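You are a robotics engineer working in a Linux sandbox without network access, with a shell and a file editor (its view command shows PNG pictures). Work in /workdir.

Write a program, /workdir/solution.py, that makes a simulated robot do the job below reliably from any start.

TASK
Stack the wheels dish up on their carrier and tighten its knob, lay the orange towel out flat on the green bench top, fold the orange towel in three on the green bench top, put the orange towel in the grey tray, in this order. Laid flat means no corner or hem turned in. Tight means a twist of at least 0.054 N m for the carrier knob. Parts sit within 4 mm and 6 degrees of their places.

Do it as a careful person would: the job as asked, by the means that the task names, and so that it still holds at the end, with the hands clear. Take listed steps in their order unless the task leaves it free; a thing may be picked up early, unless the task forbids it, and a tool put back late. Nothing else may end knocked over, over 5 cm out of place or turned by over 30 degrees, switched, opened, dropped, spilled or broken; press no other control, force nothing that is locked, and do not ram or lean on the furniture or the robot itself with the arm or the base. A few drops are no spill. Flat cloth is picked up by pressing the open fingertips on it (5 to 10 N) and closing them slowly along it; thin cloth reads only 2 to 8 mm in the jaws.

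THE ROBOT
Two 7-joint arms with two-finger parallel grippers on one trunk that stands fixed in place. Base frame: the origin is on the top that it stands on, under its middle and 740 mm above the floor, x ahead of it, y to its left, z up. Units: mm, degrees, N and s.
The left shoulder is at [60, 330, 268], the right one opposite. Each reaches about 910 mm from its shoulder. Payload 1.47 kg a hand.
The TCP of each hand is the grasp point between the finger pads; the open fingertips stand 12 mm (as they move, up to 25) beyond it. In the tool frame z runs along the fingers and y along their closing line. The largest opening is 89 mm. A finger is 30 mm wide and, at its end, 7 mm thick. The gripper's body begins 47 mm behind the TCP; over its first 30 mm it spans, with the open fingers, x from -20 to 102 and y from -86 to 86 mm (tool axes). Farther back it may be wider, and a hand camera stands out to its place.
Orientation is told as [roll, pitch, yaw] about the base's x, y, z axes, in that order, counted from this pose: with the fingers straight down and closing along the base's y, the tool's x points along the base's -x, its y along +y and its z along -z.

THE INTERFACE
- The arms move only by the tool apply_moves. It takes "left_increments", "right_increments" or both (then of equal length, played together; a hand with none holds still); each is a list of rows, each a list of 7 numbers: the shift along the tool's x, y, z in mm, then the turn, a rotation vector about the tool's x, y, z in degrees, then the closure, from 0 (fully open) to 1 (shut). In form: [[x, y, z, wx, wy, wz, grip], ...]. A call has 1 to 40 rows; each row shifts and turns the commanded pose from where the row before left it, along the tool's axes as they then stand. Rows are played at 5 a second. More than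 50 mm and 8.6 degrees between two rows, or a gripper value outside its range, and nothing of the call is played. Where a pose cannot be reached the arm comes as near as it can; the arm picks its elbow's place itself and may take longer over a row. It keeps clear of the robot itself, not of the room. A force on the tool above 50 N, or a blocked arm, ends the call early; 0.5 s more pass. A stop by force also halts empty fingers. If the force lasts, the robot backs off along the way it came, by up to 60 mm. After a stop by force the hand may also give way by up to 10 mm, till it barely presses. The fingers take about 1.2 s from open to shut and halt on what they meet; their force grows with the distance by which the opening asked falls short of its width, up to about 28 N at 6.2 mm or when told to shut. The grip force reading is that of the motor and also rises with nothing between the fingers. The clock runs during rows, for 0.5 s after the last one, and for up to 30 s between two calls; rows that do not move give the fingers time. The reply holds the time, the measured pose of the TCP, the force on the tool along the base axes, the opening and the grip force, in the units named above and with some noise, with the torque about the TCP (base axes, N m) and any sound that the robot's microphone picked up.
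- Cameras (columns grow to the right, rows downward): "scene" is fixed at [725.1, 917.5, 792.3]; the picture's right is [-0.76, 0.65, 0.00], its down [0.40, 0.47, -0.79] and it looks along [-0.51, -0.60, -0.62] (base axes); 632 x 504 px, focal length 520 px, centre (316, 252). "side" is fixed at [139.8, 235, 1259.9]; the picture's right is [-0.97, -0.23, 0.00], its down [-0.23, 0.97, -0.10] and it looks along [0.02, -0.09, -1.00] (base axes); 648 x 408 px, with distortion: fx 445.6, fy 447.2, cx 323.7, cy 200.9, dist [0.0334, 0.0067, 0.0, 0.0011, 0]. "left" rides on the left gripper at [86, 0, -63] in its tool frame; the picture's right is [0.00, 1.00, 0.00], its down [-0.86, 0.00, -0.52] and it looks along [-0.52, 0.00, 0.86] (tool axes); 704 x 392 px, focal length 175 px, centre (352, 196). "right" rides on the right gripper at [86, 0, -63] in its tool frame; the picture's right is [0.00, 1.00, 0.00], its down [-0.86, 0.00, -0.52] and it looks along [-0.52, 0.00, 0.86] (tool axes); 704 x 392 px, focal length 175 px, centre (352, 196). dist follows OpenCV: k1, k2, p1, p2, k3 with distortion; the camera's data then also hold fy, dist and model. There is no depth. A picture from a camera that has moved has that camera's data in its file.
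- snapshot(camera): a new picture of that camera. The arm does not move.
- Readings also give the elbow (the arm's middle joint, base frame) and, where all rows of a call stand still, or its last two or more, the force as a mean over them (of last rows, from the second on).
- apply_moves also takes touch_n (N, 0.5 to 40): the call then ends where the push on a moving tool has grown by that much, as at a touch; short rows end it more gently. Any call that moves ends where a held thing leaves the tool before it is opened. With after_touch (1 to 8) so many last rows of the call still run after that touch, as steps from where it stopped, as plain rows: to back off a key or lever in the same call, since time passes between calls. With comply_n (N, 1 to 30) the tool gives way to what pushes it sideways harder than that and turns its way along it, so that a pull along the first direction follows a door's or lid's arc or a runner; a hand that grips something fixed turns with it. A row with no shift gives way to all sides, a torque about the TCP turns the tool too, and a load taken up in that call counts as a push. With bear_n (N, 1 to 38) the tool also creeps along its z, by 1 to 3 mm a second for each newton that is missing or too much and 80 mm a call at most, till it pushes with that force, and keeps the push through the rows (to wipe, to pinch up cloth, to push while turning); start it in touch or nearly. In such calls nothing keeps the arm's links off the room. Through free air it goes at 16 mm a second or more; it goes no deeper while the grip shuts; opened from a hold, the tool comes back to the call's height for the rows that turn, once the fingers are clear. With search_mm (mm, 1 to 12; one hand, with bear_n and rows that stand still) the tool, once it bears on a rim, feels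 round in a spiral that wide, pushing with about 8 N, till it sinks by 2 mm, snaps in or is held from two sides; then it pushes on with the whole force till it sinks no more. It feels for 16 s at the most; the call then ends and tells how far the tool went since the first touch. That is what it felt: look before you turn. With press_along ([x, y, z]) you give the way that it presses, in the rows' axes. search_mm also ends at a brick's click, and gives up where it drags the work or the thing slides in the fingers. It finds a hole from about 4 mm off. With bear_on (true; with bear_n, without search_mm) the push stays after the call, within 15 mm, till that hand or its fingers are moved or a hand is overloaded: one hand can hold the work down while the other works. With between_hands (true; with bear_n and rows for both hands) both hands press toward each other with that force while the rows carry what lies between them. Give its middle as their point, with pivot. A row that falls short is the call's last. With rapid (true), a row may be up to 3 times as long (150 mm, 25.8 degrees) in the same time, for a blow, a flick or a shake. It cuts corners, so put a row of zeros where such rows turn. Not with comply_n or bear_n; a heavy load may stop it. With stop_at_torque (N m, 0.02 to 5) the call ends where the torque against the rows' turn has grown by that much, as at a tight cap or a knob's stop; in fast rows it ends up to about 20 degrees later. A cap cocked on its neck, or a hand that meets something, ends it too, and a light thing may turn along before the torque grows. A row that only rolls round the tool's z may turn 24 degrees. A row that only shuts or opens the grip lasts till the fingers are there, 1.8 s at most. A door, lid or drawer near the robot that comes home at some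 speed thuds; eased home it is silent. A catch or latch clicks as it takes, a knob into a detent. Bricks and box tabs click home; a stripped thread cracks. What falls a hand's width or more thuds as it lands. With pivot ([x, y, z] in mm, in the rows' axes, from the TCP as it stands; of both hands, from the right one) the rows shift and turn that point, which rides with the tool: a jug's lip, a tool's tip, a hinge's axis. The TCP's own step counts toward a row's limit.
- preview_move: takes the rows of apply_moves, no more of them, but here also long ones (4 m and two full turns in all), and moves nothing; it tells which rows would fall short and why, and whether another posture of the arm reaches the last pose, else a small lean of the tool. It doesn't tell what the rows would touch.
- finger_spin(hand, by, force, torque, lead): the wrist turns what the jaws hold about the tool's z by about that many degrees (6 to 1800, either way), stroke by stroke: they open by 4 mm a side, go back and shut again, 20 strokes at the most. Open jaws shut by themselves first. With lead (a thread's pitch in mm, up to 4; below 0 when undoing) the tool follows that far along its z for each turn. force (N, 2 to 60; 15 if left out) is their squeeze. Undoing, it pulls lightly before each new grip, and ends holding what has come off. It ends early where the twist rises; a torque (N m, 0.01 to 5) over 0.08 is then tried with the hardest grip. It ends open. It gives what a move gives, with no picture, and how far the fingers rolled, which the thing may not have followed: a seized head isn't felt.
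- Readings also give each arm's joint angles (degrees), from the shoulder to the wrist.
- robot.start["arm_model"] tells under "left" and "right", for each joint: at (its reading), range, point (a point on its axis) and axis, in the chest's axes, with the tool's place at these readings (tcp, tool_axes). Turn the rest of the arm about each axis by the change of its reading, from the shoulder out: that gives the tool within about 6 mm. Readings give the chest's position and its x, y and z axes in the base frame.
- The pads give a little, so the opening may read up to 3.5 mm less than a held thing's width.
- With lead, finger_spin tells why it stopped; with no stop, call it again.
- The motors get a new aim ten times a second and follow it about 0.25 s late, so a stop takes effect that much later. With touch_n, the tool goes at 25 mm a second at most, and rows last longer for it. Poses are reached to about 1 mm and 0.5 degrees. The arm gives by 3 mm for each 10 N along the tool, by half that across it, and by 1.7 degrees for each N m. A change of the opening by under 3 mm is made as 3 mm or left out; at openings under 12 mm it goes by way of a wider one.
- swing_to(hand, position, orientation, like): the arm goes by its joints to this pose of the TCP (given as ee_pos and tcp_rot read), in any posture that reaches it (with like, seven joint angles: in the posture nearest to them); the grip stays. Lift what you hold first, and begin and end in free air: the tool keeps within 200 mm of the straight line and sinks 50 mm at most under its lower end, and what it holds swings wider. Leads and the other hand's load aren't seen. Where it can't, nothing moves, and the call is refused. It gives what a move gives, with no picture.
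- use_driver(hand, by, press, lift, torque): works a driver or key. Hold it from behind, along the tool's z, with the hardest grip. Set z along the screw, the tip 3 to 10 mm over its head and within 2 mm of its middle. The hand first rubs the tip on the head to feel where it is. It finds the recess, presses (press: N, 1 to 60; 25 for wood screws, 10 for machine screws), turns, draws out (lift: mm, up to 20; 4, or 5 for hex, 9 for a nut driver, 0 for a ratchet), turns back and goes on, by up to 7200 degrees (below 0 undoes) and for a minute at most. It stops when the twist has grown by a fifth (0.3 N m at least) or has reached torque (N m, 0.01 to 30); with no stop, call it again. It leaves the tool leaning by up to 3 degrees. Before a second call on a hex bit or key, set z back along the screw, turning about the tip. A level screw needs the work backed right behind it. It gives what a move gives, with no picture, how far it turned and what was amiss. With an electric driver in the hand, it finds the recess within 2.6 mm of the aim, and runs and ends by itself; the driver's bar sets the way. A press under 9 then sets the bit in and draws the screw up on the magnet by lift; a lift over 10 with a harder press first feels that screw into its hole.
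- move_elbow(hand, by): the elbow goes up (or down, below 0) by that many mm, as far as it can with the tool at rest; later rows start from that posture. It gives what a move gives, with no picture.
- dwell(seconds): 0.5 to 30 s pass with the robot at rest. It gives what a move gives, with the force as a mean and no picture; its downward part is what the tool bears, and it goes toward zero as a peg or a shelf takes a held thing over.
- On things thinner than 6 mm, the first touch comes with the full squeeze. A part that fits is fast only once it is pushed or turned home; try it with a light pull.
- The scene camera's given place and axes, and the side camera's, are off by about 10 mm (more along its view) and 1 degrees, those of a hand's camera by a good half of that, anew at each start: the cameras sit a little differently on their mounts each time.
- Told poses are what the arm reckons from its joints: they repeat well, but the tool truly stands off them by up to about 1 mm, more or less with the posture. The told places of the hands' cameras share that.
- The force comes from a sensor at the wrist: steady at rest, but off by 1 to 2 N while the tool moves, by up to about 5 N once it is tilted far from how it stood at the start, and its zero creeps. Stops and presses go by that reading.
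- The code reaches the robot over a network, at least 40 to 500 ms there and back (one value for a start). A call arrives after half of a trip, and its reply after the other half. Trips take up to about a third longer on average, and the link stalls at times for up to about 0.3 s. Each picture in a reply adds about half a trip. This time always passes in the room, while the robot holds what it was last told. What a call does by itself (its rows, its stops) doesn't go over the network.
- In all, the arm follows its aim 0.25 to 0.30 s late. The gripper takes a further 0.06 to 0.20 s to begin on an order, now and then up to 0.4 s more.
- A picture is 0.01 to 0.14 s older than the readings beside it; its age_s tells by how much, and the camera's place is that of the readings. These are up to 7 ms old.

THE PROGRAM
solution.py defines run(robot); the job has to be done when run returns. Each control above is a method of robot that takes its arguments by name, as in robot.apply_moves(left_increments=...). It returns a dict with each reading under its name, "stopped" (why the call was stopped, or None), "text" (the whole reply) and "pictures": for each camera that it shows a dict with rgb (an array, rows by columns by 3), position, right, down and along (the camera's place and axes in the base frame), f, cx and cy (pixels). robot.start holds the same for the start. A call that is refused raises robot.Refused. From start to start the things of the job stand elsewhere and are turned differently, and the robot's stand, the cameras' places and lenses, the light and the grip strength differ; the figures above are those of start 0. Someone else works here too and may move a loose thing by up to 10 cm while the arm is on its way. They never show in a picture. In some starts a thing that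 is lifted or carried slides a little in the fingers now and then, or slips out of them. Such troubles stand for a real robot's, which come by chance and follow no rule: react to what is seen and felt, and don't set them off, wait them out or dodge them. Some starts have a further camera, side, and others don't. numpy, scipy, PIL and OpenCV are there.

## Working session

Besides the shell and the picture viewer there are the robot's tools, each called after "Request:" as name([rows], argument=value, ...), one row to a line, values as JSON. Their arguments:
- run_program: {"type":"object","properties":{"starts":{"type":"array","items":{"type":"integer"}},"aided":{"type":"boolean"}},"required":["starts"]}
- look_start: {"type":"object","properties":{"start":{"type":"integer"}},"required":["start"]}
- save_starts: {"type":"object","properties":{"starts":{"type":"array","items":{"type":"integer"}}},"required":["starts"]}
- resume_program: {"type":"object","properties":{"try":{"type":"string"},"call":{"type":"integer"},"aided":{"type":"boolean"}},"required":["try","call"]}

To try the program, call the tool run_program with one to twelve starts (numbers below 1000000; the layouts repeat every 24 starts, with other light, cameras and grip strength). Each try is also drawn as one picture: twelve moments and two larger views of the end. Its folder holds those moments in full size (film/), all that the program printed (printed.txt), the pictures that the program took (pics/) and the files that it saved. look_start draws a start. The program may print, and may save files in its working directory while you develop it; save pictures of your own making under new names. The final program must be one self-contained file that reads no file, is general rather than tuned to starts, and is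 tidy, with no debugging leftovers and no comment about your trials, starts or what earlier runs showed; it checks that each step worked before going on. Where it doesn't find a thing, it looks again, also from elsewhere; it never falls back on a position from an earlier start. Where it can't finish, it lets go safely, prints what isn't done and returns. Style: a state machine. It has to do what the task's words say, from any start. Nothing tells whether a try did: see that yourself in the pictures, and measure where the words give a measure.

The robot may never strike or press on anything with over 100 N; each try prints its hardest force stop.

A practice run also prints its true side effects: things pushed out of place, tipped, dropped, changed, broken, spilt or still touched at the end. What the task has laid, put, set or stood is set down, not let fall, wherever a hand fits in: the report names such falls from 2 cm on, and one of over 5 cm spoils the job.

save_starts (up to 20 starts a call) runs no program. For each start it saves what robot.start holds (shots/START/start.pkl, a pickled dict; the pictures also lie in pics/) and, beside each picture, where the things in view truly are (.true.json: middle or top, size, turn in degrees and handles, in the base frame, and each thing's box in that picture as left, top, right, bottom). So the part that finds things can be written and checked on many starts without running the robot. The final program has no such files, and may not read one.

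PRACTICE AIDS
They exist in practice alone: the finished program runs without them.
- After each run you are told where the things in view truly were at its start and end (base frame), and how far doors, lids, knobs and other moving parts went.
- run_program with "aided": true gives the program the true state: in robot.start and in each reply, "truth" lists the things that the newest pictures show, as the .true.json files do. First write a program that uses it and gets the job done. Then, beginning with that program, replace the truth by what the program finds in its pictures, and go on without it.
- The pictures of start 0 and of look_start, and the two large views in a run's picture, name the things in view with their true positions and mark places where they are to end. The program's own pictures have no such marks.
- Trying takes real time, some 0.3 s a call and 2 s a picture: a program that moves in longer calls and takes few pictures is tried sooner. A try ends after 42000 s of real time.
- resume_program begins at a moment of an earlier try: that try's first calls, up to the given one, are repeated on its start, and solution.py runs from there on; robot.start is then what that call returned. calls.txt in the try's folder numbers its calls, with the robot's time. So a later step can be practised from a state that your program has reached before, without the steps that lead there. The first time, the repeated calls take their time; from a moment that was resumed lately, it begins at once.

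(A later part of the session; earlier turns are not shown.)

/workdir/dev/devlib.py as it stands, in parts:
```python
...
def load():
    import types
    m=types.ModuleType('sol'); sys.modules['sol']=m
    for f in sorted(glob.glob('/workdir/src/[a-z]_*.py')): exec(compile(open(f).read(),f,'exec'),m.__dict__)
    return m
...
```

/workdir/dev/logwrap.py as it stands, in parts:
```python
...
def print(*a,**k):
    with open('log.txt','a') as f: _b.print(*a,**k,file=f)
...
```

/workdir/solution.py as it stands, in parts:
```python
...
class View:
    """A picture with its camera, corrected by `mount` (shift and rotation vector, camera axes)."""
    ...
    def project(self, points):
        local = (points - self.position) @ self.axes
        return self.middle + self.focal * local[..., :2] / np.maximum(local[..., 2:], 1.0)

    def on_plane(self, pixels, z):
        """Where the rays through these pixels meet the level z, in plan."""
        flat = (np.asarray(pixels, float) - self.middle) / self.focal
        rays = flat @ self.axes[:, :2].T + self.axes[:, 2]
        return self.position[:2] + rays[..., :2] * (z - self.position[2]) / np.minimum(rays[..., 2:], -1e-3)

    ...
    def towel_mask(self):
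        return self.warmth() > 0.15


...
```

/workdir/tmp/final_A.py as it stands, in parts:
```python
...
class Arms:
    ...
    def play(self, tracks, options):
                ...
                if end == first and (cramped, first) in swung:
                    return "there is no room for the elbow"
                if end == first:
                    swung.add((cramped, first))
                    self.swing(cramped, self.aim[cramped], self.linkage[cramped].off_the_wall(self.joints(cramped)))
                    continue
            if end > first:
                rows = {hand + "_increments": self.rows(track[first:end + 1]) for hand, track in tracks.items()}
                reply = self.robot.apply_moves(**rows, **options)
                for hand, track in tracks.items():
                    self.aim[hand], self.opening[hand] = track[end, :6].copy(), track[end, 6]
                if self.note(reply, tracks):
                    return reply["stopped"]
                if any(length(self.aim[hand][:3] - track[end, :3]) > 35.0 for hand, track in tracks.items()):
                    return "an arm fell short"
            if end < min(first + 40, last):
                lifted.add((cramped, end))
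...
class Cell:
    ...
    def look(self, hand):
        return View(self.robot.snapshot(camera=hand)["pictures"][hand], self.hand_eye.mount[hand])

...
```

```bash
cd /workdir; cat src/d_wheels.py
```

```text
# ------------------------------------------------------------------------- the wheels and knob

class State(Enum):
    SURVEY = auto()
    CHECK_CARRIER = auto()
    RETRIEVE_WHEEL = auto()
    PICK_PART = auto()
    TURN_OVER = auto()
    SET_ASIDE = auto()
    BRING_OVER_ROD = auto()
    THREAD_WHEEL = auto()
    TAKE_OFF_WHEEL = auto()
    START_KNOB = auto()
    TIGHTEN_KNOB = auto()
    CHECK_TOWEL = auto()
    LIFT_TOWEL = auto()
    REGAIN_TOWEL = auto()
    LAY_TOWEL = auto()
    SMOOTH_TOWEL = auto()
    BRUSH_CORNER = auto()
    FOLD_TOWEL = auto()
    SCOOP_TOWEL = auto()
    STOW_TOWEL = auto()
    CHECK_TRAY = auto()
    FREE_HANDS = auto()
    DONE = auto()


# A kind of part: its size, where its middle lies in the jaws, and how wide they open round it.
Part = namedtuple("Part", "name radius height offset opening mask")
WHEEL = Part("wheel", WHEEL_RADIUS, WHEEL_HEIGHT, (-1.0, 0.0, 18.5), OPEN, View.hub_mask)
KNOB = Part("knob", KNOB_RADIUS, KNOB_HEIGHT, (0.0, 0.0, 20.0), 62.0, View.knob_mask)
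Grasp = namedtuple("Grasp", "part hand tilt")

ROD_CLEARING_TILT = 22.0  # lets the rod pass the palm while the lower two wheels go down
ANY_TILT = (0.0, 11.0, -12.0, ROD_CLEARING_TILT, -25.0, 32.0)
BORE_LEVEL = ROD_TOP - 22.0  # of a wheel's underside, when the rod has passed its hollow back and meets the dish
KNOB_TORQUE = 0.08
KNOB_GRIP_LEVEL = STACK_TOP + 32.0  # keeps the fingertips off the top wheel
THREAD_TURNS = 6.3
TURNING_TILTS = np.linspace(-52.0, 33.0, 5)

# A loose part that is not upright: by how many quarter turns, and the bearing of its axis if that is known.
Toppled = namedtuple("Toppled", "part place quarters axis", defaults=(None,))


def grasp_offset(grasp):
    """Where the part's middle lies in the tool frame; a steep grasp keeps the fingertips off the bench."""
    part, slant = grasp.part, math.radians(abs(grasp.tilt))
    deepest = (part.height / 2 - 2.5 - 15.0 * math.sin(slant)) / math.cos(slant)
    return part.offset[:2] + (max(part.offset[2], tip_length(2 * part.radius) - deepest),)


def grasp_pose(grasp, place, bottom, heading):
    """The pose(s) that hold the part level over the place, with its underside at the given height."""
    middle = at_height(place, bottom + grasp.part.height / 2)
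    return pose_holding(middle, grasp_offset(grasp), heading, compass(heading) * grasp.tilt)


def quarter_turn(part, place, heading, is_lying):
    """The poses that tip a part a quarter turn about the closing line, held by the corners of the fingertips."""
    flat, slant = part.height / 2, math.radians(-TURNING_TILTS[0])
    before, after = (part.radius, flat) if is_lying else (flat, part.radius)
    to_corner = min((before - 2.5 - 3.5 * math.cos(slant)) / math.sin(slant), 15.0)
    offset = (to_corner - 15.0, 0.0, tip_length(2 * part.radius) - 3.5)
    heights = (before, *[part.radius + 12.0] * 3, after + 6.0)
    return np.stack([pose_holding(at_height(place, z), offset, heading, compass(heading) * tilt)
                     for z, tilt in zip(heights, TURNING_TILTS)])


def attempt_key(grasp, place):
    return (grasp, *np.round(place / 40.0))


class CarrierWork:
    """The states that stack the wheels and screw the knob down."""

    def __init__(self, cell):
        self.cell, self.arms = cell, cell.arms
        self.grasp = self.picked_at = self.toppled = None
        self.attempts = Counter()  # of each grasp at each place, since the last part went on
        self.knob_is_on = self.knob_is_tight = False

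    # Planning.

    def best_heading(self, grasp, place, bottoms):
        """(room, heading) for holding the part over the place at each of the heights."""
        headings = azimuth(grasp.hand, place) + HEADINGS
        present = self.arms.aim[grasp.hand][3]
        headings[np.abs(headings - present).argmin()] = np.clip(present, headings[0], headings[-1])
        poses = np.stack([grasp_pose(grasp, place, bottom, headings) for bottom in bottoms])
        blocks = self.cell.blocks(but=place)
        room = Body(grasp.hand, poses, grasp.part.opening).room(blocks).min(0)
        score = np.minimum(room, 24.0) - 0.02 * np.abs(headings - present)
        if self.cell.towel is not None:
            heap = Block(self.cell.towel, 140.0, 60.0)
            score += 0.1 * np.minimum(heap.distance(point_on(poses[0], CAMERA)) - 30.0, 0.0)
        return room[score.argmax()], headings[score.argmax()]

    def pick_heading(self, grasp, place):
        return self.best_heading(grasp, place, (0.0, 50.0))

    def seat(self):
        return FOOT_HEIGHT + self.cell.stacked * WHEEL_HEIGHT

    def rod_heading(self, grasp):
        return self.best_heading(grasp, self.cell.carrier, (self.seat(), ROD_TOP + 20.0))

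    def plan_turn(self, toppled):
        """(room, hand, heading) for turning a part over where it lies; the wrist swings best across the arm."""
        options = []
        for hand in HANDS:
            headings = azimuth(hand, toppled.place) + HEADINGS
            poses = np.concatenate([quarter_turn(toppled.part, toppled.place, headings, is_lying) for is_lying in (False, True)])
            room = Body(hand, poses, toppled.part.opening).room(self.cell.blocks(but=toppled.place)).min(0)
            room -= np.maximum(60.0 - np.abs(HEADINGS), 0.0)
            if toppled.axis is not None:
                room -= np.maximum(np.abs(wrap(headings - toppled.axis, 180.0)) - 15.0, 0.0)
            if self.cell.towel is not None:
                room = np.minimum(room, length(point_on(poses[-1], CAMERA)[:, :2] - self.cell.towel) - 120.0)
            score = np.minimum(room, 6.0) - 0.1 * np.abs(np.abs(HEADINGS) - 105.0)
            score -= 0.02 * abs(length(toppled.place - SHOULDER[hand][:2]) - 450.0)
            options.append((score.max(), room[score.argmax()], hand, headings[score.argmax()]))
        return max(options)[1:]

    def tilts_for_rod(self):
        if self.cell.stacked == WHEEL_COUNT:
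            return (0.0,)
        return (ROD_CLEARING_TILT,) if self.cell.stacked < 2 else ANY_TILT[:-1]

    def choose_spot(self):
        """A free spot where the held part can be set down, and taken up again for the rod."""
        cell, part = self.cell, self.grasp.part
        onward = max((Grasp(part, hand, tilt) for hand in HANDS for tilt in self.tilts_for_rod()),
                     key=lambda grasp: self.rod_heading(grasp)[0])
        spots = level_grid((130.0, -260.0), (471.0, 521.0), 20.0, 0.0).reshape(-1, 3)[:, :2]
        free = cell.clearance(spots)
        if cell.towel is not None:
            free = np.minimum(free, length(spots - cell.towel) - 140.0)
        reach = np.maximum(*[np.abs(length(spots - SHOULDER[grasp.hand][:2]) - 450.0) for grasp in (self.grasp, onward)])
        merit = np.minimum(free, 85.0) - 0.03 * length(spots - MID_BENCH) - 0.5 * np.maximum(reach - 190.0, 0.0)

        def room(spot):
            turning = self.plan_turn(self.toppled._replace(place=spot, axis=None))[0] + 5.0 if self.toppled else math.inf
            return min(self.pick_heading(self.grasp, spot)[0], self.pick_heading(onward, spot)[0], turning, 10.0)

        return max(spots[np.argsort(-merit)[:15]], key=room)

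    def choose_grasp(self):
        """(grasp, place, whether the part can go to the rod in that grasp)."""
        part, places = (KNOB, [self.cell.knob]) if self.cell.stacked == WHEEL_COUNT else (WHEEL, self.cell.wheels)
        grasps = [Grasp(part, hand, tilt) for hand in HANDS for tilt in ANY_TILT]
        at_rod = {grasp: self.rod_heading(grasp)[0] for grasp in grasps if grasp.tilt in self.tilts_for_rod()}
        enough = min(max(at_rod.values()) - 1.0, 6.0)
        options = []
        for grasp in grasps:
            for place in places:
                room = self.pick_heading(grasp, place)[0]
                direct = at_rod.get(grasp, -math.inf) >= enough and room >= 4.0
                score = (100.0 * direct + min(room, at_rod[grasp] if direct else room, 20.0) - 0.1 * abs(grasp.tilt)
                         - 0.01 * length(place - self.cell.carrier) - 0.005 * length(place - self.arms.aim[grasp.hand][:2])
                         - 60.0 * max(self.attempts[attempt_key(grasp, place)] - 1, 0))
                options += [(score, grasp, place, direct)] * int(room > -12.0)
        if not options:
            raise Setback(f"the {part.name} is out of reach")
        return max(options, key=lambda option: option[0])[1:]

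    def stray_grasps(self, middle, axes):
        """(merit, grasp, pose) for the best heading of each grasp, turned to the attitude of a stray wheel."""
        blocks = self.cell.blocks() + [Block(middle[:2], 500.0, -4.0)]
        for hand, tilt, turn in product(HANDS, ANY_TILT, (axes, axes * (1, -1, -1))):
            grasp, ahead = Grasp(WHEEL, hand, tilt), azimuth(hand, middle)
            poses = np.array([pose_of(middle + turn @ pose[:3], turn @ axes_of(pose))
                              for pose in grasp_pose(grasp, (0.0, 0.0), -WHEEL_HEIGHT / 2, np.arange(0.0, 360.0, 10.0))])
            poses[:, 3] = ahead + wrap(poses[:, 3] - ahead)
            room = Body(hand, np.stack([poses, backed_off(poses, 45.0)]), OPEN).room(blocks).min(0)
            lean = length(poses[:, 4:])
            merit = (np.minimum(room, 10.0) + 4.0 * np.minimum(room, 0.0) - 0.3 * lean - 3.0 * np.maximum(lean - 62.0, 0.0)
                     - 0.1 * np.abs(poses[:, 4:] @ compass(ahead)) - 15.0 * self.attempts[attempt_key(grasp, middle[:2])])
            yield merit.max(), grasp, poses[merit.argmax()]

    # Sensing.

    def holds_part(self):
        grasp = self.grasp
        least = grasp and (grasp.part.height if self.toppled else 2 * grasp.part.radius)
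        return bool(grasp) and self.arms.holds(grasp.hand) and least - 5.0 < self.arms.width(grasp.hand) < 2 * grasp.part.radius + 5.0

    def place_in_jaws(self, view):
        """The pixel in the middle of the held part's coloured face."""
        face = point_on(self.arms.pose(self.grasp.hand), np.add(grasp_offset(self.grasp), (0, 0, -10)))
        return patch_middle(self.grasp.part.mask(view), view.project(face))

    def underside(self):
        return point_on(self.arms.pose(self.grasp.hand), grasp_offset(self.grasp))[2] - self.grasp.part.height / 2

    def lower_to(self, bottom, step, force):
        hand = self.grasp.hand
        drop = self.underside() - bottom + self.arms.aim[hand][2] - self.arms.pose(hand)[2]
        return self.arms.move(hand, raised(self.arms.aim[hand], -drop), step=step, touch_n=force)

    def find_rod(self, level):
        """Dab the part down at places round the aim until it sinks past this level, with the rod in its bore."""
        hand, tip_level = self.grasp.hand, level
        over = raised(self.arms.aim[hand], max(level + 5.0 - self.underside(), 1.0))
        near, far = compass(np.arange(0.0, 720.0, 144.0)), compass(np.arange(30.0, 360.0, 45.0))
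        for offset in [(0.0, 0.0), *(1.3 * near), *(2.4 * far), (0.0, 0.0)]:
            self.arms.move(hand, shifted(over, offset))
            touched = self.lower_to(level - 9.0, 1.5, 5.0)
            print("DEV dab", self.underside().round(1))
            if not self.holds_part() or self.grasp.part is KNOB and not touched:
                return False
            if self.underside() < tip_level - 2.5:
                return True
            tip_level = np.clip(self.underside(), tip_level, level + 2.0)
        return False

    def let_go(self, rise):
        hand, opening = self.grasp.hand, min(2 * self.grasp.part.radius + 22.0, OPEN)
        self.arms.move(hand, self.arms.aim[hand], raised(self.arms.aim[hand], rise), opening=opening, step=25.0)

    # States.

    def check_carrier(self):
        cell = self.cell
        view = cell.look_down_on([cell.carrier], 205.0, hands=[self.grasp.hand] if self.grasp else HANDS)
        if not cell.see_carrier(view):
            raise Setback("the carrier is not where it was")
        self.knob_is_on = any(ring_share(view, view.knob_mask(), cell.carrier, 10.0, STACK_TOP + KNOB_HEIGHT + rise) > 0.7
                              for rise in (0.0, 8.0)) and cell.stacked == WHEEL_COUNT
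        if self.knob_is_on:
            return State.CHECK_TOWEL if self.knob_is_tight else State.TIGHTEN_KNOB
        cell.stacked, self.knob_is_tight = count_stack(view, cell.carrier), False
        if cell.stacked + len(cell.wheels) < WHEEL_COUNT and cell.strays:
            return State.RETRIEVE_WHEEL
        if cell.stacked < WHEEL_COUNT and not cell.wheels:
            raise Setback("no loose wheel is in view")
        if cell.stacked == WHEEL_COUNT and cell.knob is None:
            raise Setback("the knob is not in view")
        return State.PICK_PART

    def retrieve_wheel(self):
        """Take up a wheel that has fallen on its edge or onto something, so as to set it down level."""
        cell, arms = self.cell, self.arms
        stray = cell.see_stray(cell.strays.pop(0))
        if stray is None:
            return State.CHECK_CARRIER
        merit, self.grasp, pose = max(self.stray_grasps(*stray), key=lambda option: option[0])
        print("DEV retrieve", round(merit), self.grasp[1:], pose.round())
        if merit < -80.0:
            raise Setback("the fallen wheel is out of reach")
        hand, self.toppled = self.grasp.hand, None
        self.attempts[attempt_key(self.grasp, stray[0][:2])] += 1
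        cell.go({hand: raised(backed_off(pose, 45.0), 60.0)}, opening=OPEN)
        arms.settle(hand, backed_off(pose, 45.0))
        arms.move(hand, backed_off(arms.aim[hand], -45.0), step=5.0, touch_n=4.0)
        arms.grip(hand, 0.0)
        arms.move(hand, raised(backed_off(arms.aim[hand], 10.0), 15.0), raised(backed_off(pose, 20.0), 110.0), step=12.0)
        return State.SET_ASIDE

    def pick_part(self):
        cell, arms = self.cell, self.arms
        grasp, place, direct = self.choose_grasp()
        part, hand = grasp.part, grasp.hand
        heading = self.pick_heading(grasp, place)[1]
        self.attempts[attempt_key(grasp, place)] += 1
        cell.go({hand: grasp_pose(grasp, place, 42.0, heading)}, opening=part.opening)
        seen, quarters = (cell.see_wheel if part is WHEEL else cell.see_knob)(hand, place)
        if length(seen - place) > 9.0:
            return State.PICK_PART
        axis = self.toppled.axis if self.toppled and quarters == 1 else None
        self.toppled = Toppled(part, seen, quarters, axis) if quarters else None
        if self.toppled and (part is WHEEL or grasp.tilt == 0.0) and self.plan_turn(self.toppled)[0] > 0.0:
            return State.TURN_OVER
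        self.grasp, pose = grasp, grasp_pose(grasp, seen, 0.0, heading)
        arms.settle(hand, raised(pose, 24.0))
        if arms.move(hand, raised(arms.aim[hand], -24.0), step=5.0, touch_n=4.0):
            arms.move(hand, raised(pose, 42.0))
            return State.PICK_PART
        arms.grip(hand, 0.0)
        if not self.holds_part():
            self.let_go(42.0)
            return State.PICK_PART
        self.picked_at = self.place_in_jaws(cell.look(hand))
        cell.forget(seen)
        arms.move(hand, raised(pose, 50.0), step=20.0)
        return State.BRING_OVER_ROD if direct and not self.toppled else State.SET_ASIDE

    def turn_over(self):
        """Tip a toppled part on by quarter turns, setting it down between the open jaws after each."""
        arms, (part, place, quarters, _) = self.arms, self.toppled
        _, hand, heading = self.plan_turn(self.toppled)
        self.grasp, self.toppled = Grasp(part, hand, 0.0), None
        turns = [quarter_turn(part, place, heading, is_lying) for is_lying in (False, True)[-quarters:]]
        print("DEV turn", hand, round(heading - azimuth(hand, place)), quarters, place.round())
        self.cell.go({hand: raised(turns[0][0], 45.0)}, opening=part.opening)
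        self.attempts.clear()
        for poses in turns:
            arms.settle(hand, raised(poses[0], 30.0 if poses is turns[0] else 8.0))
            arms.move(hand, raised(arms.aim[hand], poses[0][2] - arms.pose(hand)[2]), step=4.0, touch_n=4.0)
            arms.grip(hand, 0.0)
            print("DEV turn width", arms.width(hand))
            if not self.holds_part():
                self.toppled = Toppled(part, place, 1, heading + 90.0)
                break
            if arms.move(hand, raised(poses[0], 12.0), *poses[1:], step=10.0, turn=6.0):
                break
            arms.move(hand, raised(poses[-1], -9.0), step=1.5, touch_n=3.0)
            arms.move(hand, arms.aim[hand], raised(poses[2], -6.0), opening=2 * part.radius + 14.0)
        arms.move(hand, arms.aim[hand], raised(arms.aim[hand], 50.0), opening=part.opening, step=25.0)
        return State.CHECK_CARRIER

    def set_aside(self):
        """Set the part down, to take it up anew."""
        if not self.holds_part():
            raise Setback(f"the {self.grasp.part.name} slipped out")
        cell, grasp, spot = self.cell, self.grasp, self.choose_spot()
        cell.go({grasp.hand: grasp_pose(grasp, spot, 45.0, self.pick_heading(grasp, spot)[1])}, load=grasp.part.radius)
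        self.lower_to(12.0, 5.0, 6.0)
        self.lower_to(-8.0, 2.0, 3.0)
        self.let_go(60.0)
        if grasp.part is WHEEL:
            cell.wheels.append(spot)
        else:
            cell.knob = spot
        self.toppled = None
        return State.CHECK_CARRIER

    def bring_over_rod(self):
        if not self.holds_part():
            raise Setback(f"the {self.grasp.part.name} slipped out")
        cell, grasp = self.cell, self.grasp
        expected, heading = cell.carrier, self.rod_heading(grasp)[1]
        cell.go({grasp.hand: grasp_pose(grasp, expected, ROD_TOP + 24.0, heading)}, load=grasp.part.radius)
        view = cell.look(grasp.hand)
        slid = length(self.place_in_jaws(view) - self.picked_at)
        print("DEV slid", slid, self.picked_at)
        if slid > 3.0 + 0.5 * len(self.attempts) ** 1.5 or not cell.see_carrier(view):
            return State.SET_ASIDE
        if length(cell.carrier - expected) > 9.0:
            return State.BRING_OVER_ROD
        self.arms.settle(grasp.hand, grasp_pose(grasp, cell.carrier, ROD_TOP + 5.0, heading))
        return State.THREAD_WHEEL if grasp.part is WHEEL else State.START_KNOB

    def thread_wheel(self):
        """Lower the wheel down the rod, and push only with the rod in its bore. It is let go a hair above
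        its seat, since a tyre that is pressed on the stack may spring askew."""
        cell, arms, hand, seat = self.cell, self.arms, self.grasp.hand, self.seat()
        over_rod = arms.aim[hand][2] + 19.0
        is_on = not self.lower_to(BORE_LEVEL - 9.0, 3.0, 4.0) or self.holds_part() and self.find_rod(BORE_LEVEL)
        for force in (10.0, 14.0, 18.0, 22.0):
            if is_on and self.holds_part() and self.underside() > seat + 8.0:
                self.lower_to(seat + 5.0, 5.0, force)
        if is_on and self.holds_part() and self.lower_to(seat + 2.5, 1.5, 4.0):
            arms.move(hand, raised(arms.aim[hand], 2.0))
        if not self.holds_part():
            self.let_go(over_rod - arms.aim[hand][2])
            raise Setback("the wheel slipped out")
        print("DEV seat", round(self.underside() - seat, 1))
        if not is_on or self.underside() > seat + 12.0:
            arms.move(hand, raised(arms.aim[hand], over_rod - arms.aim[hand][2]), step=10.0)
            return State.SET_ASIDE
        self.let_go(over_rod - arms.aim[hand][2])
        self.attempts.clear()
        view = cell.look(hand)
        if cell.see_carrier(view) and hangs_askew(view, cell.carrier, cell.stacked + 1):
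            return State.TAKE_OFF_WHEEL
        return State.CHECK_CARRIER

    def take_off_wheel(self):
        """Draw the wheel that hangs askew off the rod again."""
        arms, hand = self.arms, self.grasp.hand
        over_rod = arms.aim[hand]
        arms.grip(hand, WHEEL.opening)
        self.lower_to(self.seat() + 6.0, 5.0, 4.0)
        arms.grip(hand, 0.0)
        arms.move(hand, over_rod, step=5.0)
        return State.SET_ASIDE

    def start_knob(self):
        """Set the knob on the rod and run it most of the way down, in long strokes of the wrist."""
        arms, hand = self.arms, self.grasp.hand
        last, first = self.stroke_range(hand, arms.aim[hand])
        self.roll_to(first, arms.aim[hand][2])
        if not self.find_rod(ROD_TOP):
            arms.move(hand, raised(arms.aim[hand], 32.0))
            return State.SET_ASIDE
        to_turn = 360.0 * (THREAD_TURNS - 0.5)
        while True:
            stroke = min(first - last, to_turn)
            to_turn -= stroke
            stopped = self.roll_to(first - stroke, arms.aim[hand][2] - THREAD_PITCH * stroke / 360.0,
                                   stop_at_torque=2.0 * KNOB_TORQUE)
            arms.grip(hand, 2 * KNOB_RADIUS + 15.0)
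            if stopped or min(stroke, to_turn) < 45.0:
                return State.TIGHTEN_KNOB
            self.roll_to(first, max(arms.aim[hand][2], KNOB_GRIP_LEVEL))
            arms.grip(hand, 0.0)
            if not self.holds_part():
                self.let_go(40.0)
                raise Setback("the knob came off the rod")

    def tighten_knob(self):
        cell, arms = self.cell, self.arms
        self.grasp = self.grasp if self.grasp and self.grasp.part is KNOB else max(
            (Grasp(KNOB, hand, 0.0) for hand in HANDS), key=lambda grasp: self.rod_heading(grasp)[0])
        hand = self.grasp.hand
        if length(arms.aim[hand][:2] - cell.carrier) > 4.0 or self.underside() > ROD_TOP + 10.0:
            over = grasp_pose(self.grasp, cell.carrier, ROD_TOP + 30.0, self.rod_heading(self.grasp)[1])
            cell.go({hand: over}, opening=KNOB.opening)
            arms.settle(hand, over)
            self.lower_to(STACK_TOP + 3.0, 5.0, 4.0)
        self.roll_to(np.mean(self.stroke_range(hand, arms.aim[hand])), KNOB_GRIP_LEVEL)
        reply = cell.robot.finger_spin(hand=hand, by=900, force=15, torque=KNOB_TORQUE, lead=THREAD_PITCH)
        arms.take_over(reply, hand)
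        self.knob_is_tight = "twist" in (reply["stopped"] or "")
        self.let_go(40.0)
        return State.CHECK_CARRIER

    def stroke_range(self, hand, pose):
        """The least and greatest heading to which the upright hand can roll freely at this pose."""
        turns = np.arange(-360.0, 361.0, 6.0)
        poses = np.tile(pose, (len(turns), 1))
        poses[:, 3] += turns
        room = Body(hand, poses, 2 * KNOB_RADIUS + 15.0).room(self.cell.blocks(but=self.cell.carrier))
        barred = turns[room < min(room[len(turns) // 2] - 10.0, 8.0)]
        return pose[3] + barred[barred < 0].max() + 6.0, pose[3] + barred[barred > 0].min() - 6.0

    def roll_to(self, heading, z, **options):
        pose = self.arms.aim[self.grasp.hand].copy()
        pose[2:4] = z, heading
        return self.arms.move(self.grasp.hand, pose, turn=23.0, rapid=True, **options)
```

```bash
cd /workdir; for s in 20 24 25 26 27 31; do stat -c '%y %n' runs/042_start$s/solution.py runs/042_start$s/film.png | cut -c1-19,36-; done; stat -c '%y %n' tmp/final_A.py; sed -n '195,250p' runs/042_start25/calls.txt | tr '\n' ';' | sed 's/apply_moves/am/g;s/snapshot/snap/g'; ls runs/042_start25/pics | sed -n '1,400p' | grep png | tr '\n' ' ' | cut -c1-1500
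```

```text
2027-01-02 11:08:30 runs/042_start20/solution.py
1970-01-01 00:00:00 runs/042_start20/film.png
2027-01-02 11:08:29 runs/042_start24/solution.py
1970-01-01 00:00:00 runs/042_start24/film.png
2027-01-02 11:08:16 runs/042_start25/solution.py
1970-01-01 00:00:00 runs/042_start25/film.png
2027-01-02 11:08:17 runs/042_start26/solution.py
1970-01-01 00:00:00 runs/042_start26/film.png
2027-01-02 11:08:17 runs/042_start27/solution.py
1970-01-01 00:00:00 runs/042_start27/film.png
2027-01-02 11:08:29 runs/042_start31/solution.py
1970-01-01 00:00:00 runs/042_start31/film.png
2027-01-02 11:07:56.851907322 +0000 tmp/final_A.py
195 322.6 s am;196 324.9 s am;197 325.0 s snap;198 326.7 s dwell;199 327.8 s am;200 328.9 s am;201 332.2 s am;202 335.3 s am;203 335.4 s snap;204 335.6 s snap;205 338.1 s am;206 338.3 s snap;207 338.5 s snap;208 341.2 s am;209 343.3 s am;210 343.4 s snap;211 345.2 s dwell;212 346.2 s am;213 347.3 s am;214 351.8 s am;215 353.9 s swing_to;216 357.0 s am;217 358.5 s move_elbow;218 359.8 s am;219 359.9 s snap;220 360.1 s snap;221 363.3 s am;222 363.4 s snap;223 363.6 s snap;224 366.2 s am;225 367.5 s am;226 369.1 s move_elbow;227 370.7 s am;228 370.8 s snap;229 372.5 s dwell;230 373.6 s am;231 374.7 s am;232 377.8 s am;233 380.7 s am;234 380.9 s snap;235 381.1 s snap;236 384.2 s am;237 384.4 s snap;238 384.6 s snap;239 387.6 s am;240 390.4 s am;241 390.6 s snap;242 392.3 s dwell;243 393.5 s am;244 395.4 s am;245 398.7 s am;246 401.6 s am;247 401.8 s snap;248 401.9 s snap;249 404.5 s am;250 404.6 s snap;000_left.png 000_right.png 000_scene.png 000_side.png 004_left.png 005_right.png 007_left.png 008_right.png 012_right.png 015_right.png 017_right.png 019_right.png 023_left.png 026_left.png 028_left.png 030_left.png 034_left.png 036_left.png 041_left.png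 045_left.png 053_left.png 055_left.png 057_left.png 062_left.png 067_left.png 074_left.png 077_left.png 079_left.png 084_left.png 088_left.png 098_left.png 101_left.png 103_left.png 108_left.png 111_left.png 117_left.png 119_left.png 121_left.png 126_left.png 134_left.png 136_left.png 141_left.png 156_left.png 157_right.png 162_left.png 163_right.png 166_left.png 173_left.png 174_right.png 176_left.png 177_right.png 180_left.png 187_left.png 188_right.png 190_left.png 191_right.png 195_left.png 205_left.png 206_right.png 210_left.png 211_right.png 216_left.png 223_left.png 224_right.png 226_left.png 227_right.png 230_left.png 237_left.png 238_right.png 240_left.png 241_right.png 245_left.png 254_left.png 255_right.png 258_left.png 259_right.png 264_left.png 270_left.png 271_right.png 274_left.png 275_right.png 278_left.png 284_left.png 285_right.png 288_left.png 289_right.png 292_left.png 302_left.png 303_right.png 305_left.png 306_right.png 309_left.png 315_left.png 316_right.png 319_left.png 320_right.png 323_left.png 329_left.png 330_right.png 332_left.png 333_right.png 337_left.png 346_left.png 347_right.png 351_left.png 352_right.png 356_left.png 362_left.png 363_right.png 365_left.png 366_right.png 369_left.png 376_left
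```

View /workdir/runs/042_start25/film.png

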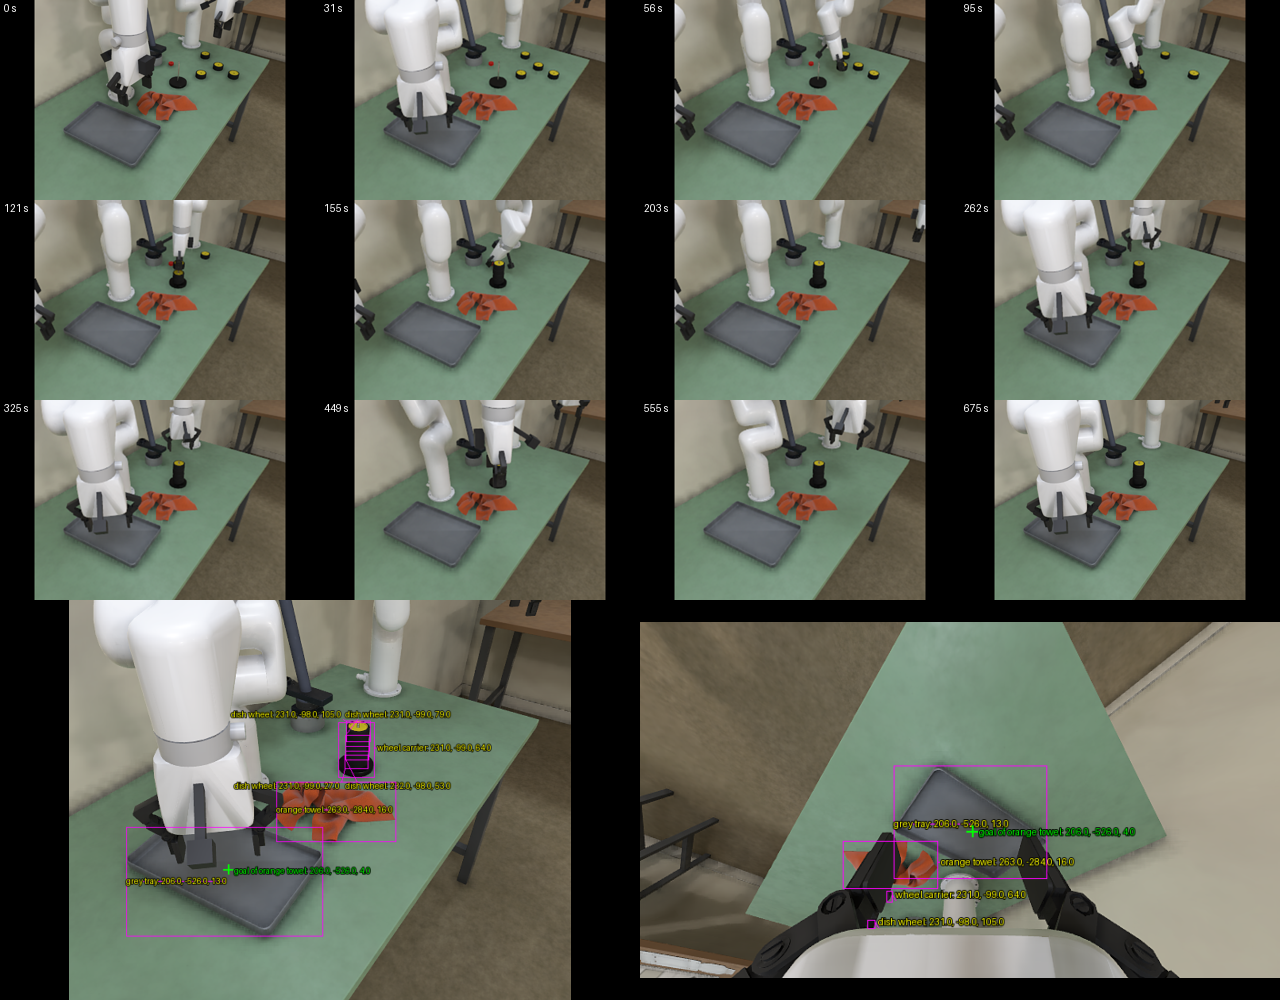

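```bash
cd /workdir; sed -n '112,150p' runs/042_start25/calls.txt | tr '\n' ';' | sed 's/apply_moves/am/g;s/snapshot/snap/g'; python3 - <<'E'
from PIL import Image
import json
ns=['126','134','136','141','156']
ims=[Image.open(f'/workdir/runs/042_start25/pics/{n}_left.png') for n in ns]
W=Image.new('RGB',(1408,392*2))
for i,im in enumerate(ims[1:]): W.paste(im,((i%2)*704,(i//2)*392))
W.save('/workdir/tmp/a.png')
print()
for n in ns: 
    d=json.load(open(f'/workdir/runs/042_start25/pics/{n}_left.json')); print(n,d['position'],d['along'])
E
```

```text
112 172.3 s am;113 172.4 s snap;114 173.5 s am;115 175.2 s am;116 176.9 s am;117 177.0 s snap;118 178.3 s am;119 180.5 s am;120 182.2 s dwell;121 183.8 s am;122 184.9 s am;123 203.2 s am;124 221.3 s am;125 223.7 s swing_to;126 226.8 s am;127 228.2 s move_elbow;128 229.5 s am;129 229.7 s snap;130 229.8 s snap;131 232.6 s am;132 234.0 s move_elbow;133 235.9 s am;134 236.0 s snap;135 236.2 s snap;136 238.7 s am;137 240.7 s am;138 240.8 s snap;139 242.6 s dwell;140 243.6 s am;141 244.7 s am;142 247.8 s am;143 250.7 s am;144 250.8 s snap;145 251.0 s snap;146 253.6 s am;147 253.7 s snap;148 253.9 s snap;149 256.8 s am;150 258.8 s am;
126 [223.3, 14.8, 39.7] [-0.8837, 0.1162, -0.4533]
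134 [316.8, -110.0, 268.1] [-0.5077, 0.0778, -0.858]
136 [435.5, -12.7, 134.4] [-0.509, 0.0777, -0.8573]
141 [434.9, -13.2, 92.3] [-0.5085, 0.0779, -0.8575]
156 [329.6, 534.9, 384.2] [0.0029, -0.5095, -0.8605]
```

View /workdir/tmp/a.png

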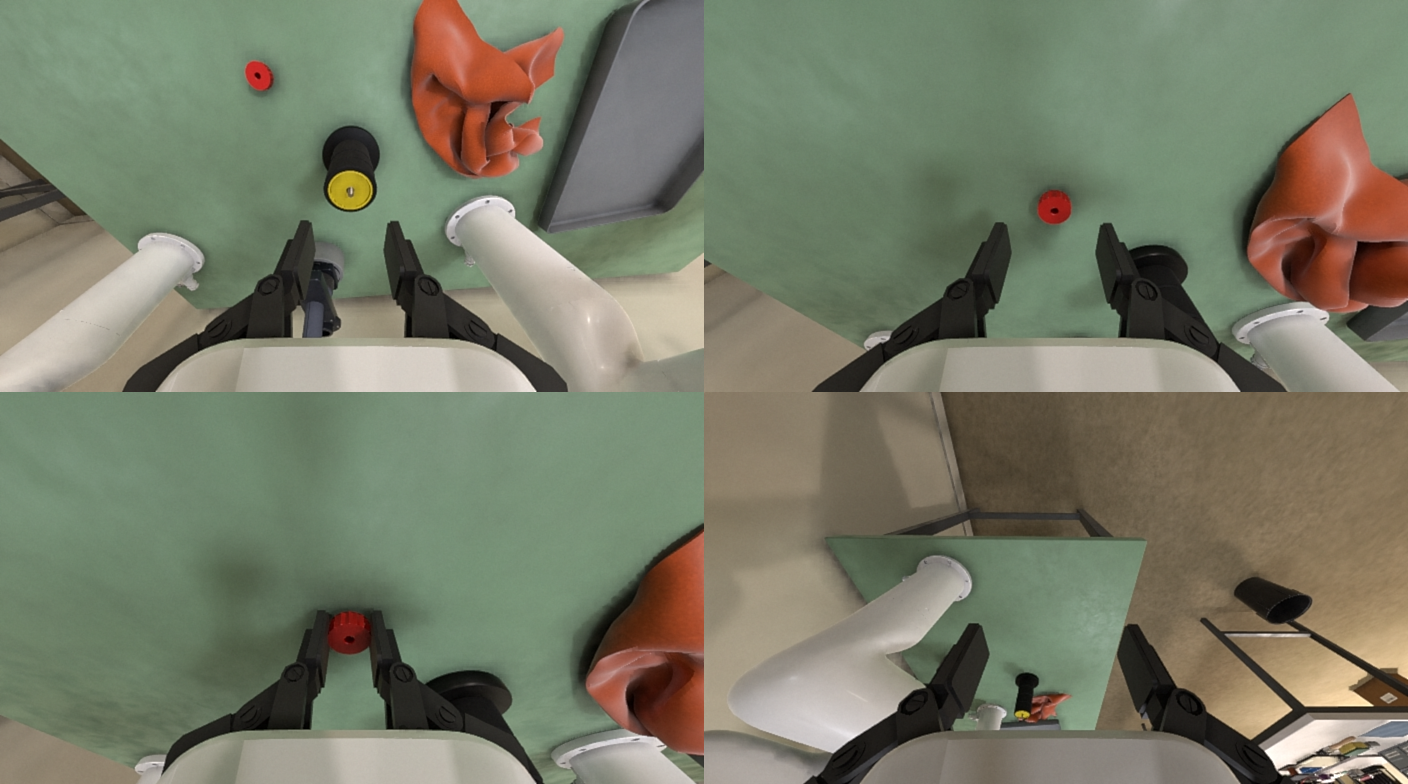

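```bash
cd /workdir; cat > dev/seq.py <<'E'
"""seq.py RUN_startS [lo hi] : plan views of the towel from all high pictures (works without a log)"""
import sys,json,glob,re; sys.path.insert(0,'/workdir')
import numpy as np,cv2
from PIL import Image
import solution as S
run='/workdir/runs/'+sys.argv[1]; lo,hi=(int(sys.argv[2]),int(sys.argv[3])) if len(sys.argv)>3 else (0,9999); N=int(sys.argv[4]) if len(sys.argv)>4 else 200
tiles=[]
for f in sorted(glob.glob(run+'/pics/*t.png'),key=lambda f:int(f.split('/')[-1].split('_')[0])):
    n=int(f.split('/')[-1].split('_')[0]); d=json.load(open(f[:-3]+'json'))
    if not lo<=n<=hi or not 295<d['position'][2]<378: continue
    d['rgb']=np.array(Image.open(f).convert('RGB')); v=S.View({k:(np.array(x) if isinstance(x,list) else x) for k,x in d.items()})
    m=v.towel_mask(); px=np.argwhere(m)[:,::-1]
    if len(px)<1500: continue
    c=v.on_plane(np.median(px,0),2.)[:2]
    g=np.stack(np.meshgrid(np.linspace(230,-230,N),np.linspace(230,-230,N),indexing='ij'),-1)+c
    uv=v.project(np.concatenate([g,np.full((N,N,1),2.)],-1).reshape(-1,3)).reshape(N,N,2).astype(np.float32)
    t=cv2.remap(d['rgb'],uv[...,0],uv[...,1],cv2.INTER_LINEAR); cv2.putText(t,str(n),(2,12),0,.45,(255,255,255),1); tiles.append(t)
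k=1600//N; tiles+=[np.zeros_like(tiles[0])]*(-len(tiles)%k)
Image.fromarray(np.vstack([np.hstack(tiles[i:i+k]) for i in range(0,len(tiles),k)])).save('/workdir/tmp/'+(sys.argv[5] if len(sys.argv)>5 else 'a')+'.png'); print(len(tiles))
E
python3 dev/seq.py 042_start26 190 2000 200 a; python3 dev/seq.py 042_start31 190 2000 160 b
```

```text
40
80
```

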